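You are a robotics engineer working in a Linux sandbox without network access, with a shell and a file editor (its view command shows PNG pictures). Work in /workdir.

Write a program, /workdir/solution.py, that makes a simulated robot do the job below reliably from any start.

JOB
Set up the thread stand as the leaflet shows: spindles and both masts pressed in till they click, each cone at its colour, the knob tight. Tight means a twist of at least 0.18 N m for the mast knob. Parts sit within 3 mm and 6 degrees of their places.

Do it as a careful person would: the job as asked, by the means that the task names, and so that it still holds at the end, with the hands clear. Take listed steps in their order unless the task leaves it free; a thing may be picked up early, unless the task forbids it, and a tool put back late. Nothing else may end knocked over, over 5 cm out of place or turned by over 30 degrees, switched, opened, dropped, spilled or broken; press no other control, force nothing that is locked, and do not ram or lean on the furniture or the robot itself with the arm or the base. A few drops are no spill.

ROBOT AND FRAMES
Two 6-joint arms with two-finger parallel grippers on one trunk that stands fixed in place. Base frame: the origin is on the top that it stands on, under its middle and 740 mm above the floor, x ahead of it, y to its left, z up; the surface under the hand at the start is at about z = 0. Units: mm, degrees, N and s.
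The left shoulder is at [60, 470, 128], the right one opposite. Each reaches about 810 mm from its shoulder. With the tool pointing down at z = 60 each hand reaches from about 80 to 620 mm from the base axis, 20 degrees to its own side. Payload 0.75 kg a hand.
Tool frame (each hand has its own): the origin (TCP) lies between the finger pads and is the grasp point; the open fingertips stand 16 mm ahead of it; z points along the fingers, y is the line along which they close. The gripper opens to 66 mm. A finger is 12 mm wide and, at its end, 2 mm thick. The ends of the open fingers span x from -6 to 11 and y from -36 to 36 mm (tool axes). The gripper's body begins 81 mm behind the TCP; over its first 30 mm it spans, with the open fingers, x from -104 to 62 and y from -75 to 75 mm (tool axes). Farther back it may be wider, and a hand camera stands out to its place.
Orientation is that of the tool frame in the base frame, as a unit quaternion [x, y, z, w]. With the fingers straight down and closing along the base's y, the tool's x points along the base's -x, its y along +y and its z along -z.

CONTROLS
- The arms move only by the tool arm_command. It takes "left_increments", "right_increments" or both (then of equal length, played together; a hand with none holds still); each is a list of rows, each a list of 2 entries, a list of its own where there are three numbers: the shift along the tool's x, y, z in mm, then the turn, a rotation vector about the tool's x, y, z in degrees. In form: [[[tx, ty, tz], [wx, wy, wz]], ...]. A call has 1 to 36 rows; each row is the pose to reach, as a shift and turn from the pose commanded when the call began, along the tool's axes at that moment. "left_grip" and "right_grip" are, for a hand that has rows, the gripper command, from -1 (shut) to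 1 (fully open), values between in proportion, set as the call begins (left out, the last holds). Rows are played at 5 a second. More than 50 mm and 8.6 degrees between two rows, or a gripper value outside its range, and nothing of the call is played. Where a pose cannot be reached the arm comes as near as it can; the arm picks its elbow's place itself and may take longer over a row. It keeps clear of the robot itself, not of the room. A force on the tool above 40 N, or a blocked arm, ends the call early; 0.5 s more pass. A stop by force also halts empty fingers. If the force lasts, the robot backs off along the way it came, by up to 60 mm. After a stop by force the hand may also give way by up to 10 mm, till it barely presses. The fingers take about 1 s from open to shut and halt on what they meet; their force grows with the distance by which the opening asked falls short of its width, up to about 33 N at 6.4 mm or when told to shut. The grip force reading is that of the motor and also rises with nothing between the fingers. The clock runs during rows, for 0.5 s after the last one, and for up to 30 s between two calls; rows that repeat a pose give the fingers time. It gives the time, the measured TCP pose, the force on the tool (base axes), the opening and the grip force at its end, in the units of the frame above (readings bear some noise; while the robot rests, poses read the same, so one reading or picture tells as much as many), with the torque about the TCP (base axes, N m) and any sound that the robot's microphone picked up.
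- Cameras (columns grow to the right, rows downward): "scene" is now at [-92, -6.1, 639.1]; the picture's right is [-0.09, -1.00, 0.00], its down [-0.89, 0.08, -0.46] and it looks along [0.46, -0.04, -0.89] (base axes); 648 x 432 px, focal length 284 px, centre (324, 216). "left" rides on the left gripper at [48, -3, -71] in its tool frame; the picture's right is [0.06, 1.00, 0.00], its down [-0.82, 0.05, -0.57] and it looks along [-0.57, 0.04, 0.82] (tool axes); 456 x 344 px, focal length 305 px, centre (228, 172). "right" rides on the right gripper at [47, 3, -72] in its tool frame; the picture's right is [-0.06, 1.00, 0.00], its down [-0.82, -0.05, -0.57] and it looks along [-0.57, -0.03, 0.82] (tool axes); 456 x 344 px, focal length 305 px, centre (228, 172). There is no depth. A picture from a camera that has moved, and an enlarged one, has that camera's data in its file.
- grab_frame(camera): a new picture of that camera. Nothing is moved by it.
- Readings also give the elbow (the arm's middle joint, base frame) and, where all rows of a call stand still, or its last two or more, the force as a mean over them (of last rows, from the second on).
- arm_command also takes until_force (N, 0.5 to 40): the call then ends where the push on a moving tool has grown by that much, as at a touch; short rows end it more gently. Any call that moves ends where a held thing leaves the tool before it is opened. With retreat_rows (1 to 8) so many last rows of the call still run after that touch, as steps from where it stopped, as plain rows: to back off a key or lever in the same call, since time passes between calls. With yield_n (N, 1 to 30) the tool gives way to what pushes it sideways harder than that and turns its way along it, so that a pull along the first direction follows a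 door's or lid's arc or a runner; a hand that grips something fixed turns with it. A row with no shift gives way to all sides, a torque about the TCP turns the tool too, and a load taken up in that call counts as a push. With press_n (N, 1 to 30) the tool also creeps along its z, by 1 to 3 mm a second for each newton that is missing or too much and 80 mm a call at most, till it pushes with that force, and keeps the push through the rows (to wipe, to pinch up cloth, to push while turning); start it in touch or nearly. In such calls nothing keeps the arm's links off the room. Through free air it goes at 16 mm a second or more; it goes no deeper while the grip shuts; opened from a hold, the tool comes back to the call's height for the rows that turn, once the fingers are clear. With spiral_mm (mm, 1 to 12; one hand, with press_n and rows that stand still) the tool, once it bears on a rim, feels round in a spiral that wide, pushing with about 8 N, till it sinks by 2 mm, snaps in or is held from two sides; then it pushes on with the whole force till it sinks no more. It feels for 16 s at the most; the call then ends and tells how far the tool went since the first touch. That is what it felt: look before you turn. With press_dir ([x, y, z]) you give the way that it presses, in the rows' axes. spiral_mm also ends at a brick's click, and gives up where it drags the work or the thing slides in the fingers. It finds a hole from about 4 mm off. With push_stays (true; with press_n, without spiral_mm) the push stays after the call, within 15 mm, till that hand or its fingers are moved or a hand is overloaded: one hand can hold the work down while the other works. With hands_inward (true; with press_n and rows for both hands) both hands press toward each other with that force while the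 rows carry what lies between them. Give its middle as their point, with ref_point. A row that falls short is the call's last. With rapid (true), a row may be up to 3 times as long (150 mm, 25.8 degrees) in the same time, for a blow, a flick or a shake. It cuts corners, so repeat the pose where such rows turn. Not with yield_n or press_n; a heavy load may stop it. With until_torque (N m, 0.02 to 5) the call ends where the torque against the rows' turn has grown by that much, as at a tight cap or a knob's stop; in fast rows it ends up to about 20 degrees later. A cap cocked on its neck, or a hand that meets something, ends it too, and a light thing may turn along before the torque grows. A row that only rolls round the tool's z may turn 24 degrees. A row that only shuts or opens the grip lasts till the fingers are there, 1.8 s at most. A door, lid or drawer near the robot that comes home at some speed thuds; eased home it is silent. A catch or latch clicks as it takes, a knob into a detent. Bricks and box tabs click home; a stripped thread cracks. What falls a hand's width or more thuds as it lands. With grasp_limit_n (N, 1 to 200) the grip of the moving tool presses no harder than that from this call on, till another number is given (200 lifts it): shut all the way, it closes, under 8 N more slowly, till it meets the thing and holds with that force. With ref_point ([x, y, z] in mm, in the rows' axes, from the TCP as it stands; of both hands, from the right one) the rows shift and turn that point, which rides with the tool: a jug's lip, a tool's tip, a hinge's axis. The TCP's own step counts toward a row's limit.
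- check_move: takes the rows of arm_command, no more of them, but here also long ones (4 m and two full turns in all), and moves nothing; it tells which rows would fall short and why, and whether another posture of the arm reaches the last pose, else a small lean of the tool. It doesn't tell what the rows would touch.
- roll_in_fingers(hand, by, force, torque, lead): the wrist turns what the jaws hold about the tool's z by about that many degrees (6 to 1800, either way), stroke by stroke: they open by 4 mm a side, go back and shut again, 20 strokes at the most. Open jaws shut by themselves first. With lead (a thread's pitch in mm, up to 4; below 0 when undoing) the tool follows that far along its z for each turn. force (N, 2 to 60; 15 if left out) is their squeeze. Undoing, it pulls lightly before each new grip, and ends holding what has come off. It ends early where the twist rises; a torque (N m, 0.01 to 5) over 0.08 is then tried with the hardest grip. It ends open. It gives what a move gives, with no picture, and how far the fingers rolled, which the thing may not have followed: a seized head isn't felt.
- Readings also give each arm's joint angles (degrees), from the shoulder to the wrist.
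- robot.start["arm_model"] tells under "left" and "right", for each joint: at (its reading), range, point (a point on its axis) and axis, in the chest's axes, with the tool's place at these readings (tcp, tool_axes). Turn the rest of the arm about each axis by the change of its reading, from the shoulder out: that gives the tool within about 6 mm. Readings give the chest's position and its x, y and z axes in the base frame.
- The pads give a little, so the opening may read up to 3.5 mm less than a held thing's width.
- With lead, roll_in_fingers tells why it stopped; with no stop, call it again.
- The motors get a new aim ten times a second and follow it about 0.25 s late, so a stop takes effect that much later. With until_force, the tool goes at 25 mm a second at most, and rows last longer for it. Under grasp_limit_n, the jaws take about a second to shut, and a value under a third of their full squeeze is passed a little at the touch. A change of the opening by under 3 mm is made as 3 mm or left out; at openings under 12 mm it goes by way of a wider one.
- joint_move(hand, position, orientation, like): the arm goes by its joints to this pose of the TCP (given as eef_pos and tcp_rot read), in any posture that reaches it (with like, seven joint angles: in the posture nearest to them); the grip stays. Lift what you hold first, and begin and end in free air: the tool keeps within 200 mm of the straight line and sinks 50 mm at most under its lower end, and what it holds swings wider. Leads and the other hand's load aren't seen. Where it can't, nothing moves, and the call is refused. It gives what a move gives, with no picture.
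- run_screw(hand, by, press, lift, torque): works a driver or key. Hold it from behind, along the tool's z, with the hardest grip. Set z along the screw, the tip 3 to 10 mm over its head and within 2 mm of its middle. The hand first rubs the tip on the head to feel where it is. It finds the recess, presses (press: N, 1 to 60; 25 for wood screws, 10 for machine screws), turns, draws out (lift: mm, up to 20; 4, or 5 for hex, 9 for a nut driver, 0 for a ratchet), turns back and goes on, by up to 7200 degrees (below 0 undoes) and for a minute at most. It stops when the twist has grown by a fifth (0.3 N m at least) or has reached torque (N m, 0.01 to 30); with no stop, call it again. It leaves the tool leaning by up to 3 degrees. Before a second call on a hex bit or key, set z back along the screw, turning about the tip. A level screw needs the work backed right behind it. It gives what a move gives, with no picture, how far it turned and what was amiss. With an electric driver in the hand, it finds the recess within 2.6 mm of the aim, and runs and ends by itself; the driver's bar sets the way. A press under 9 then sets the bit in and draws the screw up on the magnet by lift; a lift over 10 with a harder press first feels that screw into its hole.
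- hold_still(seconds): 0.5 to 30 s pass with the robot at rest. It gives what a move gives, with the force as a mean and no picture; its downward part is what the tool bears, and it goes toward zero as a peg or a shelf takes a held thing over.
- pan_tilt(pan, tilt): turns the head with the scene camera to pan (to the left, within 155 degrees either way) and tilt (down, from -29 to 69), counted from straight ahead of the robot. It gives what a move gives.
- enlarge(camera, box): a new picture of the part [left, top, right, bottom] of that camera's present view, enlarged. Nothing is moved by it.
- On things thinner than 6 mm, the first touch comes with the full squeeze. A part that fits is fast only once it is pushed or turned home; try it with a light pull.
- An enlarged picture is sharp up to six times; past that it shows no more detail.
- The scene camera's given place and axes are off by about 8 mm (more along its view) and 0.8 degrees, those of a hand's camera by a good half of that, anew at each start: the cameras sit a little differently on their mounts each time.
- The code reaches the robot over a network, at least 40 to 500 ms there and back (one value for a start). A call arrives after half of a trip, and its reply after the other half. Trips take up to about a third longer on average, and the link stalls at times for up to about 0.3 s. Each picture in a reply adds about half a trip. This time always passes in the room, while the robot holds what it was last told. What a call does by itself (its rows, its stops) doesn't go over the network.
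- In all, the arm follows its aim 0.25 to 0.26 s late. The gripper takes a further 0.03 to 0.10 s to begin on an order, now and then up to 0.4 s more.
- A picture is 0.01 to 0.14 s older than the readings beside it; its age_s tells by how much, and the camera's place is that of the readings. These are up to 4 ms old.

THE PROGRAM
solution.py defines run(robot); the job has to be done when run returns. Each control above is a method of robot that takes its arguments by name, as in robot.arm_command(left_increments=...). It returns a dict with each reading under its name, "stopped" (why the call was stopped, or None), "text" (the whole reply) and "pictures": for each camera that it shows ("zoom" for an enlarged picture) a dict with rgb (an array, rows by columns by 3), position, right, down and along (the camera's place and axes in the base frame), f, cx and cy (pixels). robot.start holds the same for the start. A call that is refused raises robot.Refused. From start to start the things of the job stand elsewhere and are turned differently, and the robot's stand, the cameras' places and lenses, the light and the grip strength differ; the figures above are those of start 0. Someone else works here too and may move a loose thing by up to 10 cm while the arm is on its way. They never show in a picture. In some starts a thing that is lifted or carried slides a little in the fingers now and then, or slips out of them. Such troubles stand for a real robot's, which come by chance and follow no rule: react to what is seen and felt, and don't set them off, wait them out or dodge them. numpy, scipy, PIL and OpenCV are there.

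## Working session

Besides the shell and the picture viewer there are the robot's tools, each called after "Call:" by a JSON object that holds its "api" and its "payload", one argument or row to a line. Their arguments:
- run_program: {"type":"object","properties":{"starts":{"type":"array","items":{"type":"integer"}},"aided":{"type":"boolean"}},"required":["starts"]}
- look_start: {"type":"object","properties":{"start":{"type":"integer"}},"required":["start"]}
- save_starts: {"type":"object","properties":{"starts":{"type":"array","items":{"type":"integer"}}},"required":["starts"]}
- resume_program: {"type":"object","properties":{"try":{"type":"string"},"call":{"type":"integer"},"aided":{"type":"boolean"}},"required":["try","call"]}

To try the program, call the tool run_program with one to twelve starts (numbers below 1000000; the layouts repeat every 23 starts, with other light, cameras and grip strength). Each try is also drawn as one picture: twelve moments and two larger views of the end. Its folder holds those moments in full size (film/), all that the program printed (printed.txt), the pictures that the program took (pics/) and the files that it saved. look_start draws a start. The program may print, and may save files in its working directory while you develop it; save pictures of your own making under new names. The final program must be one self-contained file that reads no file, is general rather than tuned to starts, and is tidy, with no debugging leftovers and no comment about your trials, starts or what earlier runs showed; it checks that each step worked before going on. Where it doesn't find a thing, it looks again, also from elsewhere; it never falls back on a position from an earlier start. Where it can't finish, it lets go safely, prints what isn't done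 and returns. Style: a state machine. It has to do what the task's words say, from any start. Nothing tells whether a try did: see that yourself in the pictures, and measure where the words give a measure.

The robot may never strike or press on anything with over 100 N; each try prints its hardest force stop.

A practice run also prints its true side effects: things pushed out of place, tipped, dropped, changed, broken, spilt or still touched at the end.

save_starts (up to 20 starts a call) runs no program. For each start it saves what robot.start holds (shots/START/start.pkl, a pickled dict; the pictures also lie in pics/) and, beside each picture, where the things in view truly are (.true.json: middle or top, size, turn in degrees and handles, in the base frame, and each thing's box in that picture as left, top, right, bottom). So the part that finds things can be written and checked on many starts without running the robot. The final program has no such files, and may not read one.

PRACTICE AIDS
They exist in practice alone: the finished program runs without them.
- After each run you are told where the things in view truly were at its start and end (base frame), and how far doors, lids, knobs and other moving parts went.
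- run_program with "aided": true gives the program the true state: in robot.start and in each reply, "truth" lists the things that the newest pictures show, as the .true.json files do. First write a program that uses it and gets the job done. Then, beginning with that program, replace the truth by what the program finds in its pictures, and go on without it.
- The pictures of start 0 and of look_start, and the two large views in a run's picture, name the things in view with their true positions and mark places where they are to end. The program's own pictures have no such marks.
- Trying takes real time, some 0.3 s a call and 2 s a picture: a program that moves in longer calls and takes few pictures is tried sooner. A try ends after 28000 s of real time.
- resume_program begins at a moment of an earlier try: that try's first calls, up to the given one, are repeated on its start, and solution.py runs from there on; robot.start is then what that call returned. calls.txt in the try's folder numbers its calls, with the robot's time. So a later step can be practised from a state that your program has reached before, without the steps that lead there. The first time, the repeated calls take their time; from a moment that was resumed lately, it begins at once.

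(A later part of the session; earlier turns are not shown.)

```bash
cd /workdir; cat src/c_shapes.py src/d_rig.py
```

```text
# ---------------------------------------------------------------- the parts

# Each part's frame lies in the middle of its underside. The base's x runs along its row of seats.
SEATS = {"orange": -145.0, "teal": -60.0, "purple": 60.0, "yellow": 145.0}
SEAT_RADIUS, SEAT_TOP, PLATE_TOP, SOCKET_TOP = 28.0, 23.2, 11.3, 39.0
TAG_Y = -41.2


def base_shape(o):
    for x in SEATS.values():
        o.ring((x, 0, SEAT_TOP), SEAT_RADIUS, BRIGHT, 28)
        o.ring((x, 0, SEAT_TOP - 0.5), 3.64, DARK, 10, facing=(-0.2, 2))
        o.rectangle((x, TAG_Y, PLATE_TOP), (19.6, 7.1), ANY, 5)
    o.rectangle((0, -3.45, PLATE_TOP), (184.25, 48.05), BRIGHT, 9, near=False)
    o.rectangle((0, 0, SOCKET_TOP), (14.2, 14.2), BRIGHT, 6)
    o.rectangle((0, 0, SOCKET_TOP), (7.9, 7.9), DARK, 4)


def rack_shape(o):
    o.rectangle((0, 0, 25), (97, 20), RED, 5, near=False)
    o.rectangle((0, 0, 0), (97, 20), RED, 5, far=False)


def spindle_shape(o):
    if o.eye[2] - 87 > 0.45 * norm(o.eye[:2]):
        o.ring((0, 0, 87), 3.5, GREY if norm(o.eye - UP * 87) > 75 else ANY, 28)
    else:
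        o.flanks(5.8, 81, 3.5, 87, ANY, 3)
        o.ring((0, 0, 87), 3.5, ANY, 8, facing=(-2, -0.3))
    o.ring((0, 0, 10), 5.8, ANY, 16, facing=(0.1, 2))
    o.flanks(5.8, 14, 5.8, 78, ANY, 8)


def holder_shape(o):
    o.ring((0, 0, 32), 6.4, DARK, 16)
    o.ring((0, 0, 32), 13.2, BLACK, 24, facing=(-2, -0.4))
    o.ring((0, 0, 32), 13.2, BRIGHT, 16, facing=(-0.1, 2))
    o.ring((0, 0, 4), 23.9, BLACK, 40, facing=(-0.3, 0))
    o.ring((0, 0, 0), 23.9, BLACK, 40, facing=(0, 2))


def cone_shape(o):
    o.ring((0, 0, 86.5), 12.8, BRIGHT, 28, facing=(0.15, 2))
    if o.eye[2] - 95 < 0.3 * norm(o.eye[:2]):
        return CONE.silhouette(o)
    o.ring((0, 0, 95), 12.8, BRIGHT, 28, facing=(-2, 0))
    o.ring((0, 0, 95), 8.8, DARK, 24)
    o.ring((0, 0, 82.7), 21.3, ANY, 32, facing=(-2, -0.2))
    o.ring((0, 0, 7), 29.8, ANY, 32, facing=(0, 2))
    o.flanks(29.8, 8, 21.8, 78, ANY, 14)


def mast_shape(o):
    o.rectangle((0, 0, 158), (4.7, 4.7), GREY, 1.5)
    o.rectangle((0, 0, 141), (7.7, 7.7), GREY, 2, far=False)
    o.post(7.7, 5, 141, ANY, 20)
    o.rectangle((0, 0, 0), (7.7, 7.7), ANY, 3, far=False)


def extension_shape(o):
    o.ring((0, 0, 115), 1.9, ANY, 16, facing=(-2, -0.1))
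    o.flanks(2.7, 108, 2.7, 113, ANY, 3)
    o.rectangle((0, 0, 104), (4.7, 4.7), ANY, 1.5, far=False)
    o.rectangle((0, 0, 90), (7.6, 7.6), GREY, 2, far=False)
    o.post(7.6, 45, 90, ANY, 8)
    o.rectangle((0, 0, 26.4), (7.7, 7.7), BRIGHT, 2, far=False)
    o.rectangle((0, 0, 0), (9.2, 9.2), BLACK, 2.5, far=False)
    o.post(9.2, 0, 20, BLACK, 5)


def bar_shape(o):
    o.rectangle((0, 0, 14), (160, 11.6), BLACK, 6, near=False)
    o.rectangle((0, 0, 0), (160, 11.6), BLACK, 6, far=False)
    o.rectangle((0, 0, 13.3), (5.15, 5.15), DARK, 2.5)
    for x in SEATS.values():
        o.ring((x, 0, 14.7), 6.9, BRIGHT, 14)
        o.ring((x, 0, 14.7), 2.8, DARK, 8)


def edgewise_bar_shape(o):
    eye = o.eye - UP * 7
    for y, z in itertools.product((-1, 1), (-1, 1)):
        if (eye[1] * y > 11.6) != (eye[2] * z > 7):
            o.line((-160, 11.6 * y, 7 + 7 * z), (160, 11.6 * y, 7 + 7 * z), (0, y, z), BLACK, 40)
    for side in (-1, 1):
        y = 11.6 * np.sign(eye[1]) * np.sign(160 - eye[0] * side)
        o.line((160 * side, y, 0), (160 * side, y, 14), (side, 0, 0), BLACK, 8)
    for x in SEATS.values():
        if abs(eye[2]) > 7 + 0.25 * norm(eye - (x, 0, 0)):
            o.ring((x, 0, 7 + 7.3 * np.sign(eye[2])), 6.9, BRIGHT, 14)


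def knob_shape(o):
    o.ring((0, 0, 16), 15, RED, 32, facing=(-2, 0))
    o.ring((0, 0, 0.7), 15, RED, 32, facing=(0.05, 2))
    o.ring((0, 0, 18), 13.06, ANY, 32)


def upturned_knob_shape(o):
    KNOB.silhouette(o)
    o.ring((0, 0, 0), 3, DARK, 32)


def finger_corners(opening, side):
    """A finger's corners as the hand's camera sees them, from its outer side round its tip."""
    corners = np.array([[15.97, 15.29, -20], [9.56, 1.22, 11.76], [6.7, -1.46, 11.76],
                        [0.68, -1.5, 11.33], [-9.71, 1.12, -20]])
    return (corners + [0, opening / 2, 0]) * [1, side, 1]


def open_fingers_shape(o):
    for side in (-1, 1):
        outer, tip, front, back, inner = finger_corners(66, side)
        o.line(tip, outer, (1, 0, 1), DARK, 20)
        o.line(front, back, (0, -side, 0), DARK, 8)
        o.line(back, inner, (0, -side, 0), DARK, 20)


def block(half_x, half_y, bottom, top, x=0.0, y=0.0, radius=0.0):
    """A solid: an upright box, widened all round by radius."""
    return x, y, half_x, half_y, radius, bottom, top


def rod(radius, bottom, top, x=0.0, y=0.0):
    return block(0, 0, bottom, top, x, y, radius)


@functools.cache
def skin(solid, spacing=12.0):
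    """Points all over a solid's sides."""
    x, y, half_x, half_y, radius, bottom, top = solid
    if radius:
        a = np.linspace(0, 2 * np.pi, max(8, int(7 * radius / spacing)), endpoint=False)
        rim = radius * np.c_[np.cos(a), np.sin(a)]
    else:
        xs, ys = (np.linspace(-h, h, int(2 * h / spacing) + 2) for h in (half_x, half_y))
        rim = np.array([(u, v) for u in xs for v in ys if abs(u) == half_x or abs(v) == half_y])
    heights = np.linspace(bottom, top, int((top - bottom) / (2 * spacing)) + 2)
    return np.array([(x + u, y + v, z) for z in heights for u, v in rim])


@dataclass(eq=False)
class Kind:
    """A kind of thing: how it looks, and for a part how it is held and where it goes."""

    name: str
    shape: object
    solids: tuple
    patch: tuple = None     # the solid that shows the thing's colour
    profile: tuple = None   # its half width at some heights
    contrast: tuple = None  # what sets it off from its background
    sides: int = 0          # turns about z that leave it the same; 0 for a round thing
    grip: float = 0.0       # height of the fingers' hold on it
    width: float = 0.0      # its width there
    tilts: tuple = None     # how far the hand may be tilted on it, backward and forward
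    entry: float = 0.0      # its height over the table where it meets its place on the stand
    seat: float = 0.0       # and where it is home
    drop: float = 4.0       # it may be let go this far above its seat

    def skin(self):
        return np.vstack([skin(solid) for solid in self.solids])

    @property
    def height(self):
        return max(solid[-1] for solid in self.solids)

    def sections(self):
        a = np.arange(self.sides or 24) * 2 * np.pi / (self.sides or 24) + np.pi / 4
        rim = np.c_[np.cos(a), np.sin(a), 0 * a] * (np.sqrt(2) if self.sides else 1)
        return np.array([rim * half + UP * z for half, z in self.profile])

    def silhouette(self, o):
        """Its shape when it has fallen over. The sides of a square part mirror the table; only its upper face shows."""
        corners = np.argsort(self.sections[0] @ o.up)[-2 if self.sides else 0:]
        o.silhouette(self.sections[:, corners], self.contrast, 1.6 + self.height / 80)

    def lying(self):
        """Its pose on its side, with its middle over the origin and its top towards x."""
        half, z = np.transpose(self.profile)
        height, slope = min((np.max(half * np.cos(s) + (z - self.height / 2) * np.sin(s)), s) for s in np.arange(0, 30, 0.5) * DEG)
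        return pose(UP * height, rot_y(np.pi / 2 + slope)) @ pose(-UP * self.height / 2)

    def rests(self):
        """The poses in which it can come to rest at the origin, each with its shape there."""
        rests = [(T, self.shape) for T in turned_round(max(2 * self.solids[0][2], 30), self.sides or np.inf)]
        if self.profile:
            rests += [(T @ self.lying, self.silhouette) for T in turned_round(max(self.height, 48))]
        if self is BAR:
            rests += [(T @ EDGEWISE, edgewise_bar_shape) for T, _ in rests]
        return rests + [(UPTURNED, upturned_knob_shape)] * (self is KNOB)

    def tumbles(self):
        """Likewise for when it has come down on something else, at any slant."""
        tumbles = []
        for lean in np.array([0, 13, 27, 50, 72, 90, 108]) * DEG if self.profile else ():
            slanted = pose(R=rot_y(lean)) @ pose(-UP * self.height / 2)
            slanted = shifted(slanted, -UP * apply(slanted, self.sections)[..., 2].min())
            tumbles += [(T @ slanted, self.shape if lean < 30 * DEG else self.silhouette)
                        for T in turned_round(max(self.height, 64) * np.sin(lean))]
        return tumbles


def turned_round(size, sides=1):
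    """Turns about z, so close together that no heading of a thing of this size is missed."""
    period = 2 * np.pi / sides
    return [flat(0, 0, yaw) for yaw in np.linspace(0, period, int(period * size / 14) + 1, endpoint=False)]


BASE = Kind("base", base_shape,
            (block(185, 48.5, 0, PLATE_TOP, y=-3.5), block(14.2, 14.2, 0, SOCKET_TOP),
             *[rod(SEAT_RADIUS, 0, SEAT_TOP, x) for x in SEATS.values()]),
            patch=block(185, 48.5, 11, 12, y=-3.5), sides=1)
RACK = Kind("rack", rack_shape, (block(97, 20, 0, 25),), patch=block(97, 20, 5, 24), sides=2)
SPINDLE = Kind("spindle", spindle_shape, (rod(5.8, 0, 87),),
               profile=((3.6, 0), (3.6, 10), (5.8, 10), (5.8, 81), (3.5, 87)), contrast=SHINY,
               grip=64, width=11.6, tilts=(-20 * DEG, 20 * DEG), entry=SEAT_TOP, seat=12.7)
HOLDER = Kind("cone holder", holder_shape, (rod(24, 0, 5), rod(17.5, 5, 32)), patch=rod(17, 2, 28),
              profile=((23.9, 0), (23.9, 4), (18, 4), (15, 30), (13.2, 32)), contrast=BLACK,
              grip=18, width=33.5, tilts=(-15 * DEG, 30 * DEG), entry=99.7, seat=SEAT_TOP, drop=20)
CONE = Kind("cone", cone_shape, (rod(30, 0, 30), rod(27.2, 30, 60), rod(23.8, 60, 83), rod(12.8, 83, 95)),
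            profile=((23, 0), (23, 7), (29.5, 7), (21.3, 82), (12.8, 85.5), (12.8, 95)), contrast=ANY,
            patch=rod(23, 8, 70), grip=66, width=47, tilts=(-40 * DEG, 50 * DEG), entry=99.7, seat=26, drop=22)
MAST = Kind("lower mast", mast_shape, (block(8, 8, 0, 141), block(5, 5, 141, 158)), sides=4,
            profile=((7.8, 0), (7.8, 141), (4.8, 141), (4.8, 158)), contrast=ANY,
            grip=125, width=15.5, tilts=(-20 * DEG, 20 * DEG), entry=SOCKET_TOP, seat=12, drop=10)
EXTENSION = Kind("mast extension", extension_shape,
                 (block(9.5, 9.5, 0, 24), block(7.8, 7.8, 24, 90), block(5, 5, 90, 104), rod(3, 104, 115)),
                 profile=((9.3, 0), (9.3, 22), (7.7, 22), (7.7, 90), (4.8, 90), (4.8, 104), (2.6, 104), (2.6, 115)), contrast=ANY,
                 patch=rod(9, 2, 20), sides=4, grip=68, width=15.3, tilts=(-20 * DEG, 20 * DEG), entry=170, seat=151.5)
BAR = Kind("guide bar", bar_shape, (block(160, 11.6, 0, 14.7),), patch=block(160, 11.6, 7, 14), sides=2,
           grip=9.5, width=23.2, tilts=(-15 * DEG, 15 * DEG), entry=266.5, seat=241.5, drop=5.5)
KNOB = Kind("knob", knob_shape, (rod(15, 0, 18),), patch=rod(14, 3, 17),
            profile=((15, 0), (15, 16), (13, 18)), contrast=RED,
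            grip=12, width=29, tilts=(-30 * DEG, 30 * DEG), entry=266.5, seat=261)

ORDER = (SPINDLE, HOLDER, CONE, MAST, EXTENSION, BAR, KNOB)
CLICK_IN = (SPINDLE, MAST, EXTENSION)
UPTURNED = pose(UP * KNOB.height, rot_y(np.pi))                 # the knob upside down
EDGEWISE = pose((0, 7, 12), turn((np.pi / 2, 0, 0)))            # the guide bar on its edge

# Where the spindles and the lower mast stand in their rack, along it and up.
RACK_SLOTS = [(SPINDLE, x, 15.0) for x in (-77.0, -39.0, -1.0, 37.0)] + [(MAST, 77.0, 4.0)]


# ---------------------------------------------------------------- the hand

PAD = np.array([2.5, 0.0, 9.0])     # where the fingers hold a thing, in the tool's frame
TIPS = np.array([3.0, 0.0, 16.0])   # where the shut fingers end
RAIL = block(24, 56, -120, -78)     # the fingers slide along it

# Points all over the hand but for its fingers: rail, wrist, camera and the housing opposite it.
PALM = np.vstack([skin(solid) for solid in (
    RAIL, block(12, 56, -120, -78), rod(34, -200, -120), block(20, 14, -95, -62, x=44),
    block(41, 24, -145, -85, x=-65), block(41, 12, -145, -85, x=-65))])


def finger_points(opening, side, back=-78.0):
    """Points all over a finger, from its tip to so far behind the TCP."""
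    points = []
    for z in np.linspace(16, back, int((16 - back) / 12) + 1):
        s = (16 - z) / 94
        for x, y in itertools.product(np.linspace(-2 - 26 * s, 9.5 + 18 * s, 2 + int(4 * s)),
                                      np.linspace(-1.5 + 7 * s, 1.5 + 40 * s, 2 + int(2.9 * s))):
            points.append((x, side * (opening / 2 + y), z))
    return np.array(points)


@functools.cache
def hand_points(opening):
    return np.vstack([PALM, finger_points(opening, -1), finger_points(opening, 1)])


# ---------------------------------------------------------------- calibration

class Calibration:
    """Estimates how the cameras and joints differ from their readings, and where the base is.

    Every picture of the base or of the open fingers gives that thing's pose relative to
    the camera; one least-squares problem makes all of them agree.
    """

    SCENE = slice(0, 6)
    JOINTS = {"left": slice(6, 12), "right": slice(18, 24)}
    MOUNT = {"left": slice(12, 18), "right": slice(24, 30)}
    PRIOR = np.r_[9, 9, 12, [0.8 * DEG] * 3,
                  np.tile(np.r_[np.array([1.2, 0.5, 0.5, 3, 2, 2]) * DEG, 4, 4, 4, [0.45 * DEG] * 3], 2)]
    NOISE = np.r_[0.3, 0.3, 0.4, [0.08 * DEG] * 3]

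    def __init__(self, start):
        self.x = np.zeros(len(self.PRIOR))
        self.sightings = []
        self.reported_mount = {hand: inv(read_pose(start, hand)) @ View(start["pictures"][hand], hand).reported
                               for hand in HANDS}

    def offsets(self, hand):
        return self.x[self.JOINTS[hand]]

    def mount(self, hand, x=None):
        return self.reported_mount[hand] @ nudge((self.x if x is None else x)[self.MOUNT[hand]])

    def camera(self, name, reported, x=None):
        """The true pose of a camera that reports this one."""
        x = self.x if x is None else x
        if name == "scene":
            return reported @ nudge(x[self.SCENE])
        q = inverse(name, reported @ inv(self.reported_mount[name]))
        return forward(name, q + x[self.JOINTS[name]]) @ self.mount(name, x)

    def base(self):
        return flat(*self.x[-3:])

    def base_has_moved(self, guess):
        self.x = np.r_[self.x, guess[:2, 3], yaw_of(guess)]

    def misfit(self, x, name, reported, index, camera_in_thing, weights):
        if index is None:
            thing_in_camera = inv(self.mount(name, x))
        else:
            thing_in_camera = inv(self.camera(name, reported, x)) @ flat(*x[index:index + 3])
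        return weights @ twist(camera_in_thing @ thing_in_camera)

    def add(self, view, fit, of_base=True):
        H = fit.information
        H = H - H @ np.linalg.solve(H + np.diag(self.NOISE ** -2), H)
        values, vectors = np.linalg.eigh(H)
        weights = (vectors * np.sqrt(np.maximum(values, 0))).T
        name, index = view.camera, len(self.x) - 3
        sighting = (name, view.reported, index if of_base else None, inv(fit.pose) @ view.pose, weights)
        own = np.r_[self.SCENE] if name == "scene" else np.r_[self.JOINTS[name], self.MOUNT[name]]
        columns = np.r_[own, index:index + 3]
        slopes = [self.misfit(self.x + dx, *sighting) - self.misfit(self.x, *sighting)
                  for dx in 1e-5 * np.eye(len(self.x))[columns]]
        self.sightings.append((sighting, columns, np.transpose(slopes) / 1e-5))
        self.solve()

    def solve(self):
        n = len(self.PRIOR)
        prior = np.r_[self.PRIOR, np.tile([100, 100, 1], (len(self.x) - n) // 3)] ** -2.0
        for round_ in range(6):
            H, g = np.diag(prior), np.r_[prior[:n] * self.x[:n], np.zeros(len(self.x) - n)]
            for sighting, columns, J in self.sightings:
                r = self.misfit(self.x, *sighting)
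                weight = 1 / np.sqrt(1 + r @ r / 16) if round_ else 1
                H[np.ix_(columns, columns)] += weight * J.T @ J
                g[columns] += weight * J.T @ r
            self.x = self.x - np.linalg.solve(H, g)
        self.residuals = np.array([norm(self.misfit(self.x, *s[0])) for s in self.sightings]).round(1)  #DEV


def read_pose(reading, hand):
    return pose(reading[hand + "_eef_pos"], Rotation.from_quat(reading[hand + "_tcp_rot"]).as_matrix())
```

```bash
cd /workdir; cat src/e_arm.py
```

```text
# ---------------------------------------------------------------- the robot

class Rig:
    """The robot with its latest readings and its calibration."""

    def __init__(self, robot):
        self.robot, self.reading, self.clicks = robot, robot.start, 0
        self.calibration = Calibration(robot.start)
        self.arms = {hand: Arm(self, hand) for hand in HANDS}

    def call(self, control, **arguments):
        try:
            reply = getattr(self.robot, control)(**arguments)
        except self.robot.Refused as refusal:
            raise Setback(f"{control} was refused: {refusal}")
        if "left_eef_pos" in reply:
            self.reading = reply
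        heard = str(reply.get("heard"))
        self.clicks += heard.count("snap") - heard.count("pop")     # a pop is a click undone
        self.calls = getattr(self, "calls", 0) + 1  #DEV
        more = [l for l in reply["text"].split("\n") if not l.startswith(("left_", "right_", "chest", "head", "time", "left joints", "right joints", "stops so far"))]  #DEV
        if more and control not in ("grab_frame", "enlarge"): log("      #%d" % self.calls, control, more)  #DEV
        return reply

    def view(self, picture, camera):
        view = View(picture, camera)
        view.pose = self.calibration.camera(camera, view.reported)
        view.number = self.calls  #DEV
        return view

    def overview(self):
        """A sharp picture of the whole table, put together from six enlarged ones."""
        tiles = [[self.call("enlarge", camera="scene", box=[left, top, left + 216, top + 144])["pictures"]["zoom"]
                  for left in (0, 216, 432)] for top in (60, 204)]
        rgb = np.vstack([np.hstack([tile["rgb"] for tile in row]) for row in tiles])
        return self.view({**tiles[0][0], "rgb": rgb}, "scene")


class Arm:
    """Moves a hand to true poses, allowing for its joints' offsets, sag and friction."""

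    STIFFNESS = np.array([200, 350, 350, 100, 150, 50]) * 1000.0    # of the joints, N mm per radian
    STICK = np.array([0.04, 0.12, 0.12, 0.15, 0.12, 0.15]) * DEG    # a joint is not reversed for less
    TOUCH = 5.5                                                     # a greater force is no noise

    def __init__(self, rig, hand):
        self.rig, self.hand, self.joints = rig, hand, (None, None)
        self.resync(0)

    def read(self, what):
        return self.rig.reading[f"{self.hand}_{what}"]

    def read_joints(self):
        """The joint angles that agree best with both the joints' readings and the tool's."""
        if self.joints[0] is not self.rig.reading:
            q = np.delete(self.read("joint angles"), 2) * DEG * ((-1, 1, 1, -1, 1, -1) if self.hand == "left" else 1)
            weights = 1 / np.repeat([0.08, 0.06 * DEG], 3)
            J = jacobian(self.hand, q) * weights[:, None]
            misfit = difference(read_pose(self.rig.reading, self.hand), forward(self.hand, q)) * weights
            self.joints = self.rig.reading, q + np.linalg.solve(J.T @ J + np.eye(6) / (0.03 * DEG) ** 2, J.T @ misfit)
        return self.joints[1]

    def pose(self):
        return forward(self.hand, self.read_joints() + self.rig.calibration.offsets(self.hand))

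    def opening(self):
        return self.read("gripper_width")

    def force(self):
        return np.array(self.read("wrist_force"))

    def touches(self):
        return norm(self.force()) > self.TOUCH

    def look(self, spare=0.0):
        """The hand camera's view with the fingers covered, but for so much more between them."""
        view = self.rig.view(self.rig.call("grab_frame", camera=self.hand)["pictures"][self.hand], self.hand)
        for side in (-1, 1):
            view.hide(apply(self.pose(), finger_points(self.opening() + spare, side, back=-60)), margin=1.0)
        return view

    def hide_in(self, view):
        corner, elbow, wrist, T = links(self.hand, inverse(self.hand, self.pose()))
        joints = [SHOULDER[self.hand], corner, elbow, wrist]
        for ends in zip(joints, joints[1:]):
            view.hide(np.vstack([end + skin(rod(45, -40, 40)) for end in ends]))
        view.hide(apply(T, hand_points(66)), margin=12)

    def trailing(self):
        """For each joint, how far (-1 to 1) the aim has gone into the friction's dead band."""
        q = self.read_joints()
        sag, band = joint_friction(self.hand, q)
        return np.clip((self.aim - q - sag) / band, -1, 1)

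    def aims(self, poses):
        """The joint aims that make the hand pass through these poses, and the last trailing."""
        q, trailing, aims = self.read_joints(), self.trailing(), []
        for T in poses:
            wanted = inverse(self.hand, T)
            if wanted is None:
                raise Setback("a pose is out of reach")
            wanted = wanted - self.rig.calibration.offsets(self.hand)
            way = np.sign(wanted - q)
            moves = np.abs(wanted - q) > self.STICK * (1 - trailing * way) / 2
            q, trailing = np.where(moves, wanted, q), np.where(moves, way, trailing)
            sag, band = joint_friction(self.hand, q)
            aims.append(q + sag + band * trailing)
        return aims, trailing

    def lead(self, force):
        """How far the aim has to lead the joints for the hand to push with this force."""
        return force @ jacobian(self.hand, self.read_joints())[:3] / self.STIFFNESS

    def command(self, aims, opening=None, **options):
        """Plays joint aims in one call; tells why it was stopped, if it was."""
        to_start = inv(forward(self.hand, self.aim))
        rows = [twist(to_start @ forward(self.hand, aim)) for aim in aims]
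        options[self.hand + "_increments"] = [[r[:3].tolist(), (r[3:] / DEG).tolist()] for r in rows]
        if opening is not None:
            options[self.hand + "_grip"] = float(np.clip(opening / 33 - 1, -1, 1))
        stopped = self.rig.call("arm_command", **options)["stopped"]
        TRACE.append((self.hand, self.aim, np.array(aims), self.read_joints(), self.read("wrist_force") + self.read("moment"), stopped, self.opening(), self.rig.calls))  #DEV
        self.aim = self.read_joints() if stopped else aims[-1]
        return stopped

    def play(self, aims, opening=None):
        """Plays any number of joint aims, with more between them where a step is too long for a row."""
        rows = [self.aim]
        for aim in aims:
            step = twist(inv(forward(self.hand, rows[-1])) @ forward(self.hand, aim))
            n = int(max(norm(step[:3]) / 46, norm(step[3:]) / (8 * DEG))) + 1
            rows += list(np.linspace(rows[-1], aim, n + 1)[1:])
        for some in np.array_split(rows[1:] + rows[-1:], (len(rows) + 35) // 36):
            stopped = self.command(some, opening)
            if stopped:
                raise Setback(f"the {self.hand} arm was stopped: {stopped}")

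    def resync(self, trailing):
        q = self.read_joints()
        sag, band = joint_friction(self.hand, q)
        self.aim = q + sag + band * trailing

    def glide(self, *route, step=15.0, opening=None):
        """Goes through the poses of a route in straight lines."""
        self.follow([T for A, B in zip((self.pose(), *route), route) for T in straight(A, B, step)], opening)
        if step < 15: log("      glide", self.pose()[:3, 3] - route[-1][:3, 3], (rotvec(self.pose() @ inv(route[-1])) / DEG).round(1), "z %.1f" % route[-1][2, 3], self.read("wrist_force"))  #DEV

    def swing(self, T, opening=None):
        """Goes to T with every joint turning evenly."""
        joints = np.linspace(inverse(self.hand, self.pose()), inverse(self.hand, T), int(effort(self.pose(), T) / 30) + 2)
        self.follow([forward(self.hand, q) for q in joints[1:]], opening)

    def follow(self, poses, opening=None):
        before = self.read_joints()
        aims, trailing = self.aims(poses)
        self.play(aims, opening)
        if not self.touches():
            went_along = (self.read_joints() - before) * trailing > 0.05 * DEG
            self.resync(np.where(went_along, trailing, self.trailing()))

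    def ease(self, T, hops, back=UP):
        """Comes to T from one side in hops, each of which corrects the error of the one before."""
        for hop in hops:
            self.glide(shifted(T, back * hop), step=6)

    def settle(self, T, within=1.2):
        """Corrects what is left of the error at T, unless the hand touches something."""
        for allowed in np.array([1, 1, 1, 2, 2]) * within:
            if norm(difference(self.pose(), T)[:3] * (1, 1, 0.7)) > allowed and not self.touches():
                self.glide(T, step=6)

    def feel_down(self, most):
        """Goes down in short hops until the hand touches something."""
        start = self.pose()
        for depth in np.arange(2, most + 1, 2):
            if not self.touches():
                self.glide(shifted(start, -UP * depth), step=6)

    def relax(self):
        """Takes the push off the hand where it stands."""
        q = self.read_joints()
        self.play(np.linspace(self.aim, q + joint_friction(self.hand, q)[0], 4)[1:])

    def bear_down(self, force):
        """Leans on what the hand holds, by this much more than the joints' friction takes up."""
        q, lead = self.read_joints(), self.lead(-UP * force)
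        sag, band = joint_friction(self.hand, q)
        self.play(np.linspace(self.aim, q + sag + lead + band * np.clip(lead / (0.1 * DEG), -1, 1), 3)[1:])
        log("      bear", self.pose()[:3, 3], self.read("wrist_force"))  #DEV

    def set_opening(self, opening):
        self.play([self.aim] * 3, opening)
        log("      opening", opening, self.opening(), self.read("gripper_force"))  #DEV
        return self.opening()

    def press(self, forces=(12, 18, 23, 27, 31, 34, 36, 38, 39)):
        """Pushes down harder and harder until there is a click; tells whether there was."""
        clicks, start = self.rig.clicks, self.pose()
        for force in forces:
            strayed = (self.pose() - start)[:3, 3]
            wanted = (self.force() - UP * force) * (0.4, 0.4, 1) - strayed * (1, 1, 0)
            aims = np.linspace(self.aim, self.aim + self.lead(wanted), 5)[[1, 2, 3, 4, 4, 4]]
            stopped = self.command(aims)
            log("      press", force, self.pose()[:3, 3] - start[:3, 3], "F", self.read("wrist_force"))  #DEV
            if stopped or self.rig.clicks > clicks or norm(self.pose()[:3, 3] - start[:3, 3]) > 14:
                break
        self.relax()
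        return self.rig.clicks > clicks

    def haul(self, poses, force):
        """Passes through poses against about this force, leaning in by as much more as the hand lags.

        It ends early when what it holds begins to work out of the fingers.
        """
        aims, lean, opening = self.aims(poses)[0], self.lead(force), self.opening()
        for i in range(0, len(poses), 3):
            if self.opening() < opening - 0.5:
                break
            self.play([aim + lean for aim in aims[i:i + 3]])
            lean += 0.7 * (inverse(self.hand, poses[i:i + 3][-1]) - inverse(self.hand, self.pose()))
            log("      haul", self.pose()[:3, 3] - poses[i:i + 3][-1][:3, 3], lean / DEG, self.read("wrist_force"), self.opening())  #DEV
        self.relax()

    def roll(self, to, step, **options):
        """Turns the last joint alone; tells why it was stopped, if it was."""
        end = np.r_[self.aim[:5], to]
        stopped = self.command(np.linspace(self.aim, end, int(abs(to - self.aim[5]) / step) + 2)[1:], **options)
        self.aim = np.r_[end[:5], self.aim[5]]
        log("      roll", (self.read_joints()[5] / DEG).round(1), "lag %.1f" % ((self.aim[5] - self.read_joints()[5]) / DEG), self.pose()[:3, 3], "F", self.read("wrist_force"), "M", self.read("moment"), self.opening())  #DEV
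        return stopped

    def wring(self, torque):
        """Turns the last joint on by degrees until it twists this hard; tells the most that it did."""
        twists = [0.0]
        while len(twists) < 14 and twists[-1] < torque:
            self.roll(self.aim[5] + DEG, DEG)
            twists.append(self.read("moment")[2])
        self.relax()
        return max(twists)
```

```bash
cd /workdir; cat src/f_world.py
```

```text
# ---------------------------------------------------------------- what is where

CELL = 3.0
GRID = np.stack(np.meshgrid(np.arange(-60, 780, CELL), np.arange(-630, 690, CELL), indexing="ij"), -1)


def level(z):
    """The grid of cells over the table, at height z."""
    return np.dstack([GRID, np.full(GRID.shape[:2], float(z))])


def cells(points):
    index = np.clip(np.round((points[..., :2] - GRID[0, 0]) / CELL), 0, np.array(GRID.shape[:2]) - 1).astype(int)
    return index[..., 0], index[..., 1]


def outside(solid, points):
    """How far points lie outside a solid, seen from above."""
    x, y, half_x, half_y, radius = solid[:5]
    return norm(np.maximum(np.abs(points[..., :2] - (x, y)) - (half_x, half_y), 0)) - radius


@dataclass(eq=False)
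class Thing:
    kind: Kind
    pose: np.ndarray
    colour: str = None
    slot: tuple = None      # its place in the rack
    seat: float = None      # where along the base it has been fitted
    home: bool = False      # whether it has been pressed home or tightened there
    presses: int = 0        # how often it has stood the hardest push there
    suspect: bool = False   # whether it needs a close look before it is taken

    def __str__(self):
        return f"{self.colour} cone" if self.kind is CONE else self.kind.name

    def middle(self):
        return apply(self.pose, UP * self.kind.height / 2)

    def is_astray(self):
        """Whether a loose part rests otherwise than such parts are laid out."""
        return self.slot is None and (self.kind.patch is None or not is_upright(self.pose) or self.pose[2, 3] > 6)

    def same(self, other):
        return self is other or (other is not None and self.slot is not None and self.slot == other.slot)

    def share(self, view, colour):
        """How much of the thing's body has this colour in a view; NaN if it is out of view."""
        x, y, half_x, half_y, radius, bottom, top = self.kind.patch
        inner = skin((x, y, 0.6 * half_x, 0.6 * half_y, 0.6 * radius, bottom, top), 6.0)
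        seen, hit = view.shows(colour, apply(self.pose, inner))
        return hit.sum() / seen.sum() if seen.mean() > 0.3 else np.nan

    def is_gone(self, view):
        return self.kind.patch is not None and self.share(view, "table") > 0.6

    def hide_in(self, view):
        for solid in self.kind.solids:
            points = apply(self.pose, skin(solid))
            view.hide(points, points[:, 2].max() - 2)


# The robot's own fixed parts: what its arms and the camera's pole stand on, and that pole.
MOUNTS = Thing(Kind("mounts", None, (rod(55, 0, 15), rod(42, 0, 60, x=-5), *[
    solid for x, y, _ in SHOULDER.values()
    for solid in (rod(108, 0, 22, x, y), rod(72, 0, 85, x, y), rod(55, 0, 170, x, y))])), np.eye(4))
POLE = Thing(Kind("pole", None, (rod(42, 60, 700, x=-5),)), np.eye(4))


def candidates(view, kind, colour, count, taken):
    """The likeliest poses of a thing of this colour standing on the table, with their scores."""
    heights = np.linspace(*kind.patch[-2:], 3)
    body = np.mean([view.shows(colour, level(z))[1] for z in heights], 0).astype("f4")
    table = np.max([view.shows("table", level(z))[1] for z in (0, *heights[1:])], 0).astype("f4")
    body[taken] = 0
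    half = int((norm(np.array(kind.patch[2:4])) + kind.patch[4] + 25) / CELL)
    around = np.dstack(np.mgrid[-half:half + 1, -half:half + 1]) * CELL
    yaws = [0.0] if kind.patch[4] else np.arange(0, 180, 4) * DEG
    scores = []
    for yaw in yaws:
        away = outside(kind.patch, around @ rot_z(yaw)[:2, :2])
        within, halo = (away <= 0).astype("f4"), ((away > 8) & (away < 20)).astype("f4")
        share = [cv2.filter2D(image, -1, kernel / kernel.sum(), borderType=cv2.BORDER_CONSTANT)
                 for image, kernel in ((body, within), (table, halo))]
        scores.append(share[0] * share[1])
    score, yaw, found = np.max(scores, 0), np.take(yaws, np.argmax(scores, 0)), []
    for _ in range(count):
        best = np.unravel_index(score.argmax(), score.shape)
        found.append((flat(*GRID[best], yaw[best]), score[best]))
        score[footprint(found[-1][0], [kind.patch], 25)] = 0
    return found


def footprint(T, solids, margin):
    """The cells that these solids cover at pose T."""
    return distance_to(np.any([hull_of(np.c_[cells(apply(T, skin(solid)))]) for solid in solids], 0)) <= margin


def hull_of(indices):
    return cv2.fillConvexPoly(np.zeros(GRID.shape[:2], "u1"), cv2.convexHull(indices[:, ::-1].astype("i4")), 1) > 0


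def distance_to(mask):
    return cv2.distanceTransform((mask == 0).astype("u1"), cv2.DIST_L2, 5) * CELL


def fit_standing(view, kind, guess, shift=6.0, slack=0.0):
    """Fits a thing that stands on the table; slack allows for an uncalibrated camera."""
    yaws = (0, 22, 45, 67) if kind is EXTENSION else (0,)
    loose = spread(shift, 12 * slack, DEG * slack, 0.2 if kind is EXTENSION else 0.05 * bool(kind.sides))
    return max((Fit([view], kind.shape, guess @ flat(0, 0, yaw * DEG), loose) for yaw in yaws),
               key=lambda fit: fit.quality)


def fit_resting(views, kind, shape, guess, slack=1.0):
    """Fits a part that stands or lies at about guess, with less quality where much of it is hidden."""
    if is_upright(guess):
        loose = spread(4, slack, 0.3 * slack ** 2 * DEG, 0.2 * bool(kind.sides), kind.height / 2)
    elif kind is BAR:
        loose = spread((4, slack), 4, (0, 2 * DEG))
    else:
        loose = spread((slack, 4), 4, (5 * DEG, slack * DEG), 0, kind.height / 2)
    fit = Fit(views, shape, guess, loose, reaches=(4 + 2 * slack, 6, 4, 3, 2, 2)[slack == 1:])
    whole = Outline(apply(inv(fit.pose), views[0].pose[:3, 3]), fit.pose[2, :3])
    shape(whole)
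    shown = max(len(outline_in(view, shape, fit.pose)[0]) for view in views)
    fit.quality *= min(1, shown / (0.75 * len(np.vstack(whole.rows))))
    fit.shape = shape
    return fit


def rummage(view, rests, centre, span):
    """For each of these rests, its likeliest place within span of a point: (score, pose, shape), the best first."""
    trials = [(score, T, shape) for rest, shape in rests
              for T, score in search(view, shape, pose(centre) @ rest, (span, span, 0, 0, 0, 0), pose(centre))]
    return sorted(trials, key=lambda trial: -trial[0])


def fits_about(view, kind, centre, span):
    """Fits of a part that stands or lies within span of a point, from its likeliest poses there."""
    trials = rummage(view, kind.rests, centre, span)
    best = trials[:3] + [trial for trial in trials[3:] if trial[2] == kind.shape][:1]
    return [fit_resting([view], kind, shape, T) for score, T, shape in best if score > 0.12]


def either_way(kind, T):
    """A fallen part's pose, and the same with its ends changed over."""
    return [T, T @ pose(UP * kind.height, rot_y(np.pi) @ rot_z(np.pi))][:1 + (T[2, 2] < 0.8 and kind.height > 80)]


def fit_in_hole(views, kind, mouth, depth):
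    """Fits a rod that stands in a hole, right down in it or cocked in its mouth."""
    down = [search(view, kind.shape, mouth @ pose(-UP * depth), (10, 10, 0, 0, 0, 0))[0][0] for view in views]
    cocked = [mouth @ T @ pose(R=rot_y(18 * DEG)) @ inv(T) @ pose(-UP * 4) for T in turned_round(36)]
    fits = [fit_resting(views, kind, kind.shape, T, 5) for T in down + cocked]
    for fit in fits:
        fit.quality *= gap(fit.pose, mouth) < 14 and -depth - 4 < fit.pose[2, 3] - mouth[2, 3] < 3
    return max(fits, key=lambda fit: fit.quality)


def identify(views, kind, point, holes):
    """The best fit of a part that rests about a point: on the table, in a hole, or anyhow on top of something."""
    fits = [fit_resting(views, kind, fit.shape, T) for view in views
            for fit in fits_about(view, kind, np.r_[point[:2], 0], 30) for T in either_way(kind, fit.pose)]
    fits += [fit_in_hole(views, kind, *hole) for hole in holes if gap(hole[0], pose(point)) < 35]
    if len(views) > 1 and max((fit.quality for fit in fits), default=0) < 0.75:
        trials = []
        for first, second in zip(views, views[1:] + views[:1]):
            for score, T, shape in rummage(first, kind.tumbles, np.r_[point[:2], 10], 30)[:40]:
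                middle = apply(T, UP * kind.height / 2)
                sight = pose(middle, np.linalg.svd((middle - first.pose[:3, 3])[None])[2].T)
                T, more = search(second, shape, T, (28, 2, 2, 0, 0, 0), sight)[0]
                trials.append((score + more, T, shape))
        for _, guess, shape in sorted(trials, key=lambda trial: -trial[0])[:8]:
            for T in either_way(kind, guess):
                fit = fit_resting(views, kind, shape, T, 5)
                fit.quality -= 0.08
                fits += [fit] if -3 < apply(fit.pose, kind.sections)[..., 2].min() < 30 else []
    return max(fits, key=lambda fit: fit.quality, default=None)


def has_hole(view, T):
    """Whether the middle of the knob's face at T is much darker than the rest of it."""
    rim = KNOB.sections[0] / KNOB.profile[0][0]
    light = view.sample(view.project(apply(T, np.multiply.outer((0, 1, 2, 3, 4, 8), rim))), 1.0).mean(-1)
    return np.median(light[-1]) - np.percentile(light[:-1], 5) > 0.45


def levelled(kind, T):
    """A standing part's pose without the slight lean of a fit."""
    return shifted(flat(0, 0, yaw_of(T), -kind.grip), apply(T, UP * kind.grip)) if is_upright(T) else T


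def is_upright(T):
    return lean_of(T) < 6 * DEG


def tags_shown(view, base):
    """How much of the four colour tags shows where they belong on a base at this pose."""
    spots = np.array([(x, TAG_Y + y, PLATE_TOP) for x in range(-15, 16, 5) for y in range(-12, 13, 3)])
    return sum(view.shows(colour, apply(base, spots + (seat, 0, 0)))[1].mean() for colour, seat in SEATS.items())


class World:
    """The things on the table as last seen, the parts fitted so far, and where there is room."""

    WANTED = [(BAR, "black", 1), *[(CONE, colour, 1) for colour in SEATS],
              (HOLDER, "black", 4), (KNOB, "red", 1), (EXTENSION, "black", 1), (SPINDLE, None, 4), (MAST, None, 1)]

    def __init__(self):
        self.base = self.rack = self.carried = None
        self.loose, self.fitted, self.slots = [], [], None
        self.bare = self.wall_distance = None
        self.shunned = []   # tool poses at which something went wrong

    def racked(self):
        return [Thing(kind, self.rack.pose @ pose((x, 0, z)), slot=(kind, x, z)) for kind, x, z in self.slots]

    def things(self):
        return [self.base, self.rack, *self.racked(), *self.loose, *self.fitted]

    def obstacles(self, without=None):
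        return Obstacles([t for t in self.things() if not t.same(without)], self.wall_distance, self.shunned)

    def take(self, thing):
        self.forget(thing)
        self.bare |= footprint(thing.pose, thing.kind.solids, 10) & (thing.slot is None)
        self.carried = thing
        for other in self.loose:
            other.suspect |= not is_upright(other.pose)

    def put(self, thing):
        self.carried = None
        if thing.slot:
            self.slots.append(thing.slot)
        else:
            (self.loose if thing.seat is None else self.fitted).append(thing)

    def move_base(self, T):
        for thing in self.fitted:
            thing.pose = T @ inv(self.base.pose) @ thing.pose
        self.base.pose = T

    def survey(self, view):
        """Finds everything in a picture of the whole table."""
        self.find_base(view)
        self.find_rack(view)
        self.bare = view.shows("table", level(0))[1]
        if self.wall_distance is None:
            self.find_walls(view)
        self.find_loose(view)

    def find_base(self, view):
        if self.base:
            for thing in self.fitted:
                thing.hide_in(view)
            fit = Fit([view], base_shape, self.base.pose, spread(5, yaw=0.03))
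            view.cover[:] = -np.inf
            if fit.quality > 0.6:
                if norm(fit.pose - self.base.pose)[:2].max() > 3:
                    self.move_base(fit.pose)
                return
        guess, score = candidates(view, BASE, "white", 1, self.taken([]))[0]
        guess = max(guess, guess @ flat(0, 2 * BASE.patch[1], np.pi), key=lambda T: tags_shown(view, T))
        fit = fit_standing(view, BASE, guess, slack=not self.base)
        log("base", score, fit.quality, fit.pose[:3, 3], tags_shown(view, guess), tags_shown(view, guess @ flat(0, -7, np.pi)))  #DEV
        if score < 0.3 or fit.quality < 0.4:
            raise Setback("the base was not found")
        self.base = self.base or Thing(BASE, np.eye(4), "white")
        self.move_base(flat(*view.on_plane(view.project(apply(fit.pose, UP * 20)), 20)[:2], yaw_of(fit.pose)))

    def find_rack(self, view):
        guess, score = candidates(view, RACK, "wood", 1, self.taken([self.base]))[0]
        if score < 0.4:
            if self.rack is None:
                raise Setback("the rack was not found")
            return
        ways = [fit_standing(view, RACK, guess).pose @ flat(0, 0, yaw) for yaw in (0, np.pi)]
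        if self.rack is None:
            self.slots = list(RACK_SLOTS)
            _, x, z = RACK_SLOTS[-1]
            merits = [search(view, mast_shape, T @ pose((x, 0, z)), (8, 8, 0, 0, 0, 0), step=1.5)[0][1] for T in ways]
            log("rack ways", merits)  #DEV
        else:
            merits = [T[:3, 0] @ self.rack.pose[:3, 0] for T in ways]
        self.rack = Thing(RACK, ways[np.argmax(merits)], "wood")

    def find_walls(self, view):
        """What is pale and large beyond the parts is the leaflet.

        A wall runs along the table's left edge, and things stand on the far half of the table to its right.
        """
        pale = view.shows("white", level(0))[1] & (GRID[..., 0] > 380) & (GRID[..., 1] > -250)
        pale &= ~footprint(self.base.pose, BASE.solids, 35)
        pale = distance_to(distance_to(~pale) > 18) <= 18
        pale = distance_to(distance_to(pale) > 70) > 70
        across = np.nonzero(self.bare[(GRID[:, 0, 0] > 100) & (GRID[:, 0, 0] < 600)].sum(0) > 15)[0]
        pale[:, across.max():] = True
        pale[GRID[:, 0, 0] > 515, :max(across.min() - 10, 1)] = True
        self.wall_distance = distance_to(np.maximum.accumulate(pale, 0))

    def missing(self):
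        """The parts whose whereabouts are not known."""
        known = [(t.kind, t.colour) for t in (*self.racked(), *self.loose, *self.fitted, self.carried) if t]
        missing = [Thing(kind, None, colour) for kind, colour, count in self.WANTED if known.count((kind, colour)) < count]
        return sorted(missing, key=lambda thing: ORDER.index(thing.kind))

    def forget(self, thing):
        self.slots = [slot for slot in self.slots if slot != thing.slot]
        self.loose = [t for t in self.loose if t is not thing]

    def holes(self, kind):
        """The empty holes that such a part fits into: their mouths and depths."""
        holes = [(self.rack.pose @ pose((x, 0, RACK.height)), RACK.height - z) for owner, x, z in RACK_SLOTS
                 if owner is kind and (owner, x, z) not in self.slots]
        return holes + [(self.base.pose @ pose((x, 0, SEAT_TOP)), SEAT_TOP - kind.seat) for x in SEATS.values()
                        if kind is SPINDLE and all(t.seat != x for t in self.fitted)]

    def hide_in(self, view, but=None):
        """Covers the walls and the known things in a view."""
        for thing in [MOUNTS] + self.things():
            if thing is not but:
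                thing.hide_in(view)
        behind = view.on_plane(np.dstack(np.indices(view.cover.shape)[::-1]), 0)
        view.cover[self.wall_distance[cells(behind)] < 3] = np.inf

    def hunt(self, view, thing, earlier=None):
        """The likeliest poses of a missing part in a view, the best first."""
        self.hide_in(view, but=self.base)
        kind, news, fits = thing.kind, view.news(earlier), []
        self.base.hide_in(view)
        top = hull_of(np.argwhere(distance_to(~self.bare) > 10)) & (self.wall_distance > 10)
        for z, area in ((0, top), (SEAT_TOP, footprint(self.base.pose, BASE.solids[:1], 0))):
            seen, coloured = view.shows(thing.colour or "table", level(z + 8))
            likely = (seen if kind in CLICK_IN else coloured) & area & view.at(news, view.project(level(z + 8)))
            for i, j in itertools.product(*[range(0, n, 20) for n in area.shape]):
                if likely[i:i + 20, j:j + 20].sum() > 6:
                    fits += fits_about(view, kind, np.r_[GRID[i, j] + 10 * CELL, z], 33)
        fits += [fit_in_hole([view], kind, *hole) for hole in self.holes(kind)]
        fits = [fit for fit in fits if fit.quality > 0.33 and top[cells(apply(fit.pose, UP * kind.height / 2))]]
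        for fit in fits:
            fit.quality *= view.at(news, outline_in(view, fit.shape, fit.pose)[1]).mean()
        chosen = []
        for fit in sorted(fits, key=lambda fit: -fit.quality):
            found = Thing(kind, fit.pose, thing.colour)
            if (fit.quality > 0.3 and (not thing.colour or found.share(view, thing.colour) > 0.4)
                    and all(norm(found.middle() - t.middle()) > 35 for t in chosen)):
                chosen.append(found)
                log("   hunt", found, "%.2f" % fit.quality, found.middle().round(), "lean %.0f" % (lean_of(fit.pose) / DEG))  #DEV
        return chosen

    def taken(self, things):
        return np.any([footprint(t.pose, t.kind.solids, 5) for t in (MOUNTS, *things)], 0)

    def find_loose(self, view):
        """Brings the loose parts up to date; one that is not seen stays unless its place is bare."""
        found = [t for t in self.loose if t.is_astray() and not t.is_gone(view)]
        taken = self.taken([self.base, self.rack, *found])
        for kind, colour, count in self.WANTED:
            count -= sum(t.kind is kind and t.colour == colour for t in (*self.fitted, *found, self.carried) if t)
            seen = []
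            for guess, score in candidates(view, kind, colour, count + 1, taken) if count and colour else ():
                fit = fit_standing(view, kind, guess)
                if score > (0.62 if colour == "black" else 0.3) and fit.quality > 0.45:
                    seen.append((score * fit.quality, Thing(kind, fit.pose, colour)))
            log("   seen", kind.name, colour, [(round(float(s), 2), t.pose[:2, 3].round().tolist()) for s, t in seen])  #DEV
            seen = [thing for _, thing in sorted(seen, key=lambda s: -s[0])]
            seen += [Thing(kind, t.pose, colour) for t in self.loose
                     if t.kind is kind and t.colour == colour and t not in found and not t.is_gone(view)
                     and all(gap(t.pose, other.pose) > 35 for other in seen)]
            found += seen[:count]
            taken |= self.taken(seen[:count])
        self.loose = found


class Obstacles:
    """Tells how far points are from the robot's fixed parts, the walls and some things."""

    LEAN = 0.4      # the leaflet leans back, which leaves more room higher up

    def __init__(self, things, wall_distance, shunned=()):
        self.wall_distance, self.shunned = wall_distance, shunned
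        solids = [(t.pose @ pose((x, y, (bottom + top) / 2)), (half_x, half_y, (top - bottom) / 2), radius)
                  for t in (MOUNTS, POLE, *things)
                  for x, y, half_x, half_y, radius, bottom, top in t.kind.solids]
        self.frames, self.half, self.radius = (np.array(column, "f4") for column in zip(*solids))
        self.extent = (np.abs(self.frames[:, :3, :3]) @ self.half[..., None])[..., 0] + self.radius[:, None]

    def dislike(self, T):
        return sum(2.0 for S in self.shunned if gap(S, T) < 60 and effort(pose(R=S[:3, :3]), pose(R=T[:3, :3])) < 100)

    def clearance(self, points, enough=50.0):
        low, high = points.min(0), points.max(0)
        near = (np.abs(self.frames[:, :3, 3] - (low + high) / 2) < self.extent + (high - low) / 2 + enough).all(1)
        frames, half = self.frames[near], self.half[near, None]
        d = np.maximum(np.abs((points.astype("f4") - frames[:, None, :3, 3]) @ frames[:, :3, :3]) - half, 0)
        side = np.hypot(d[..., 0], d[..., 1]) - self.radius[near, None]
        solids = np.where(d[..., 2] > 0, np.hypot(np.maximum(side, 0), d[..., 2]), side).min(initial=enough)
        return min(solids, self.wall_distance[cells(points - points[:, 2:] * (self.LEAN, 0, 0))].min() - 3)
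```

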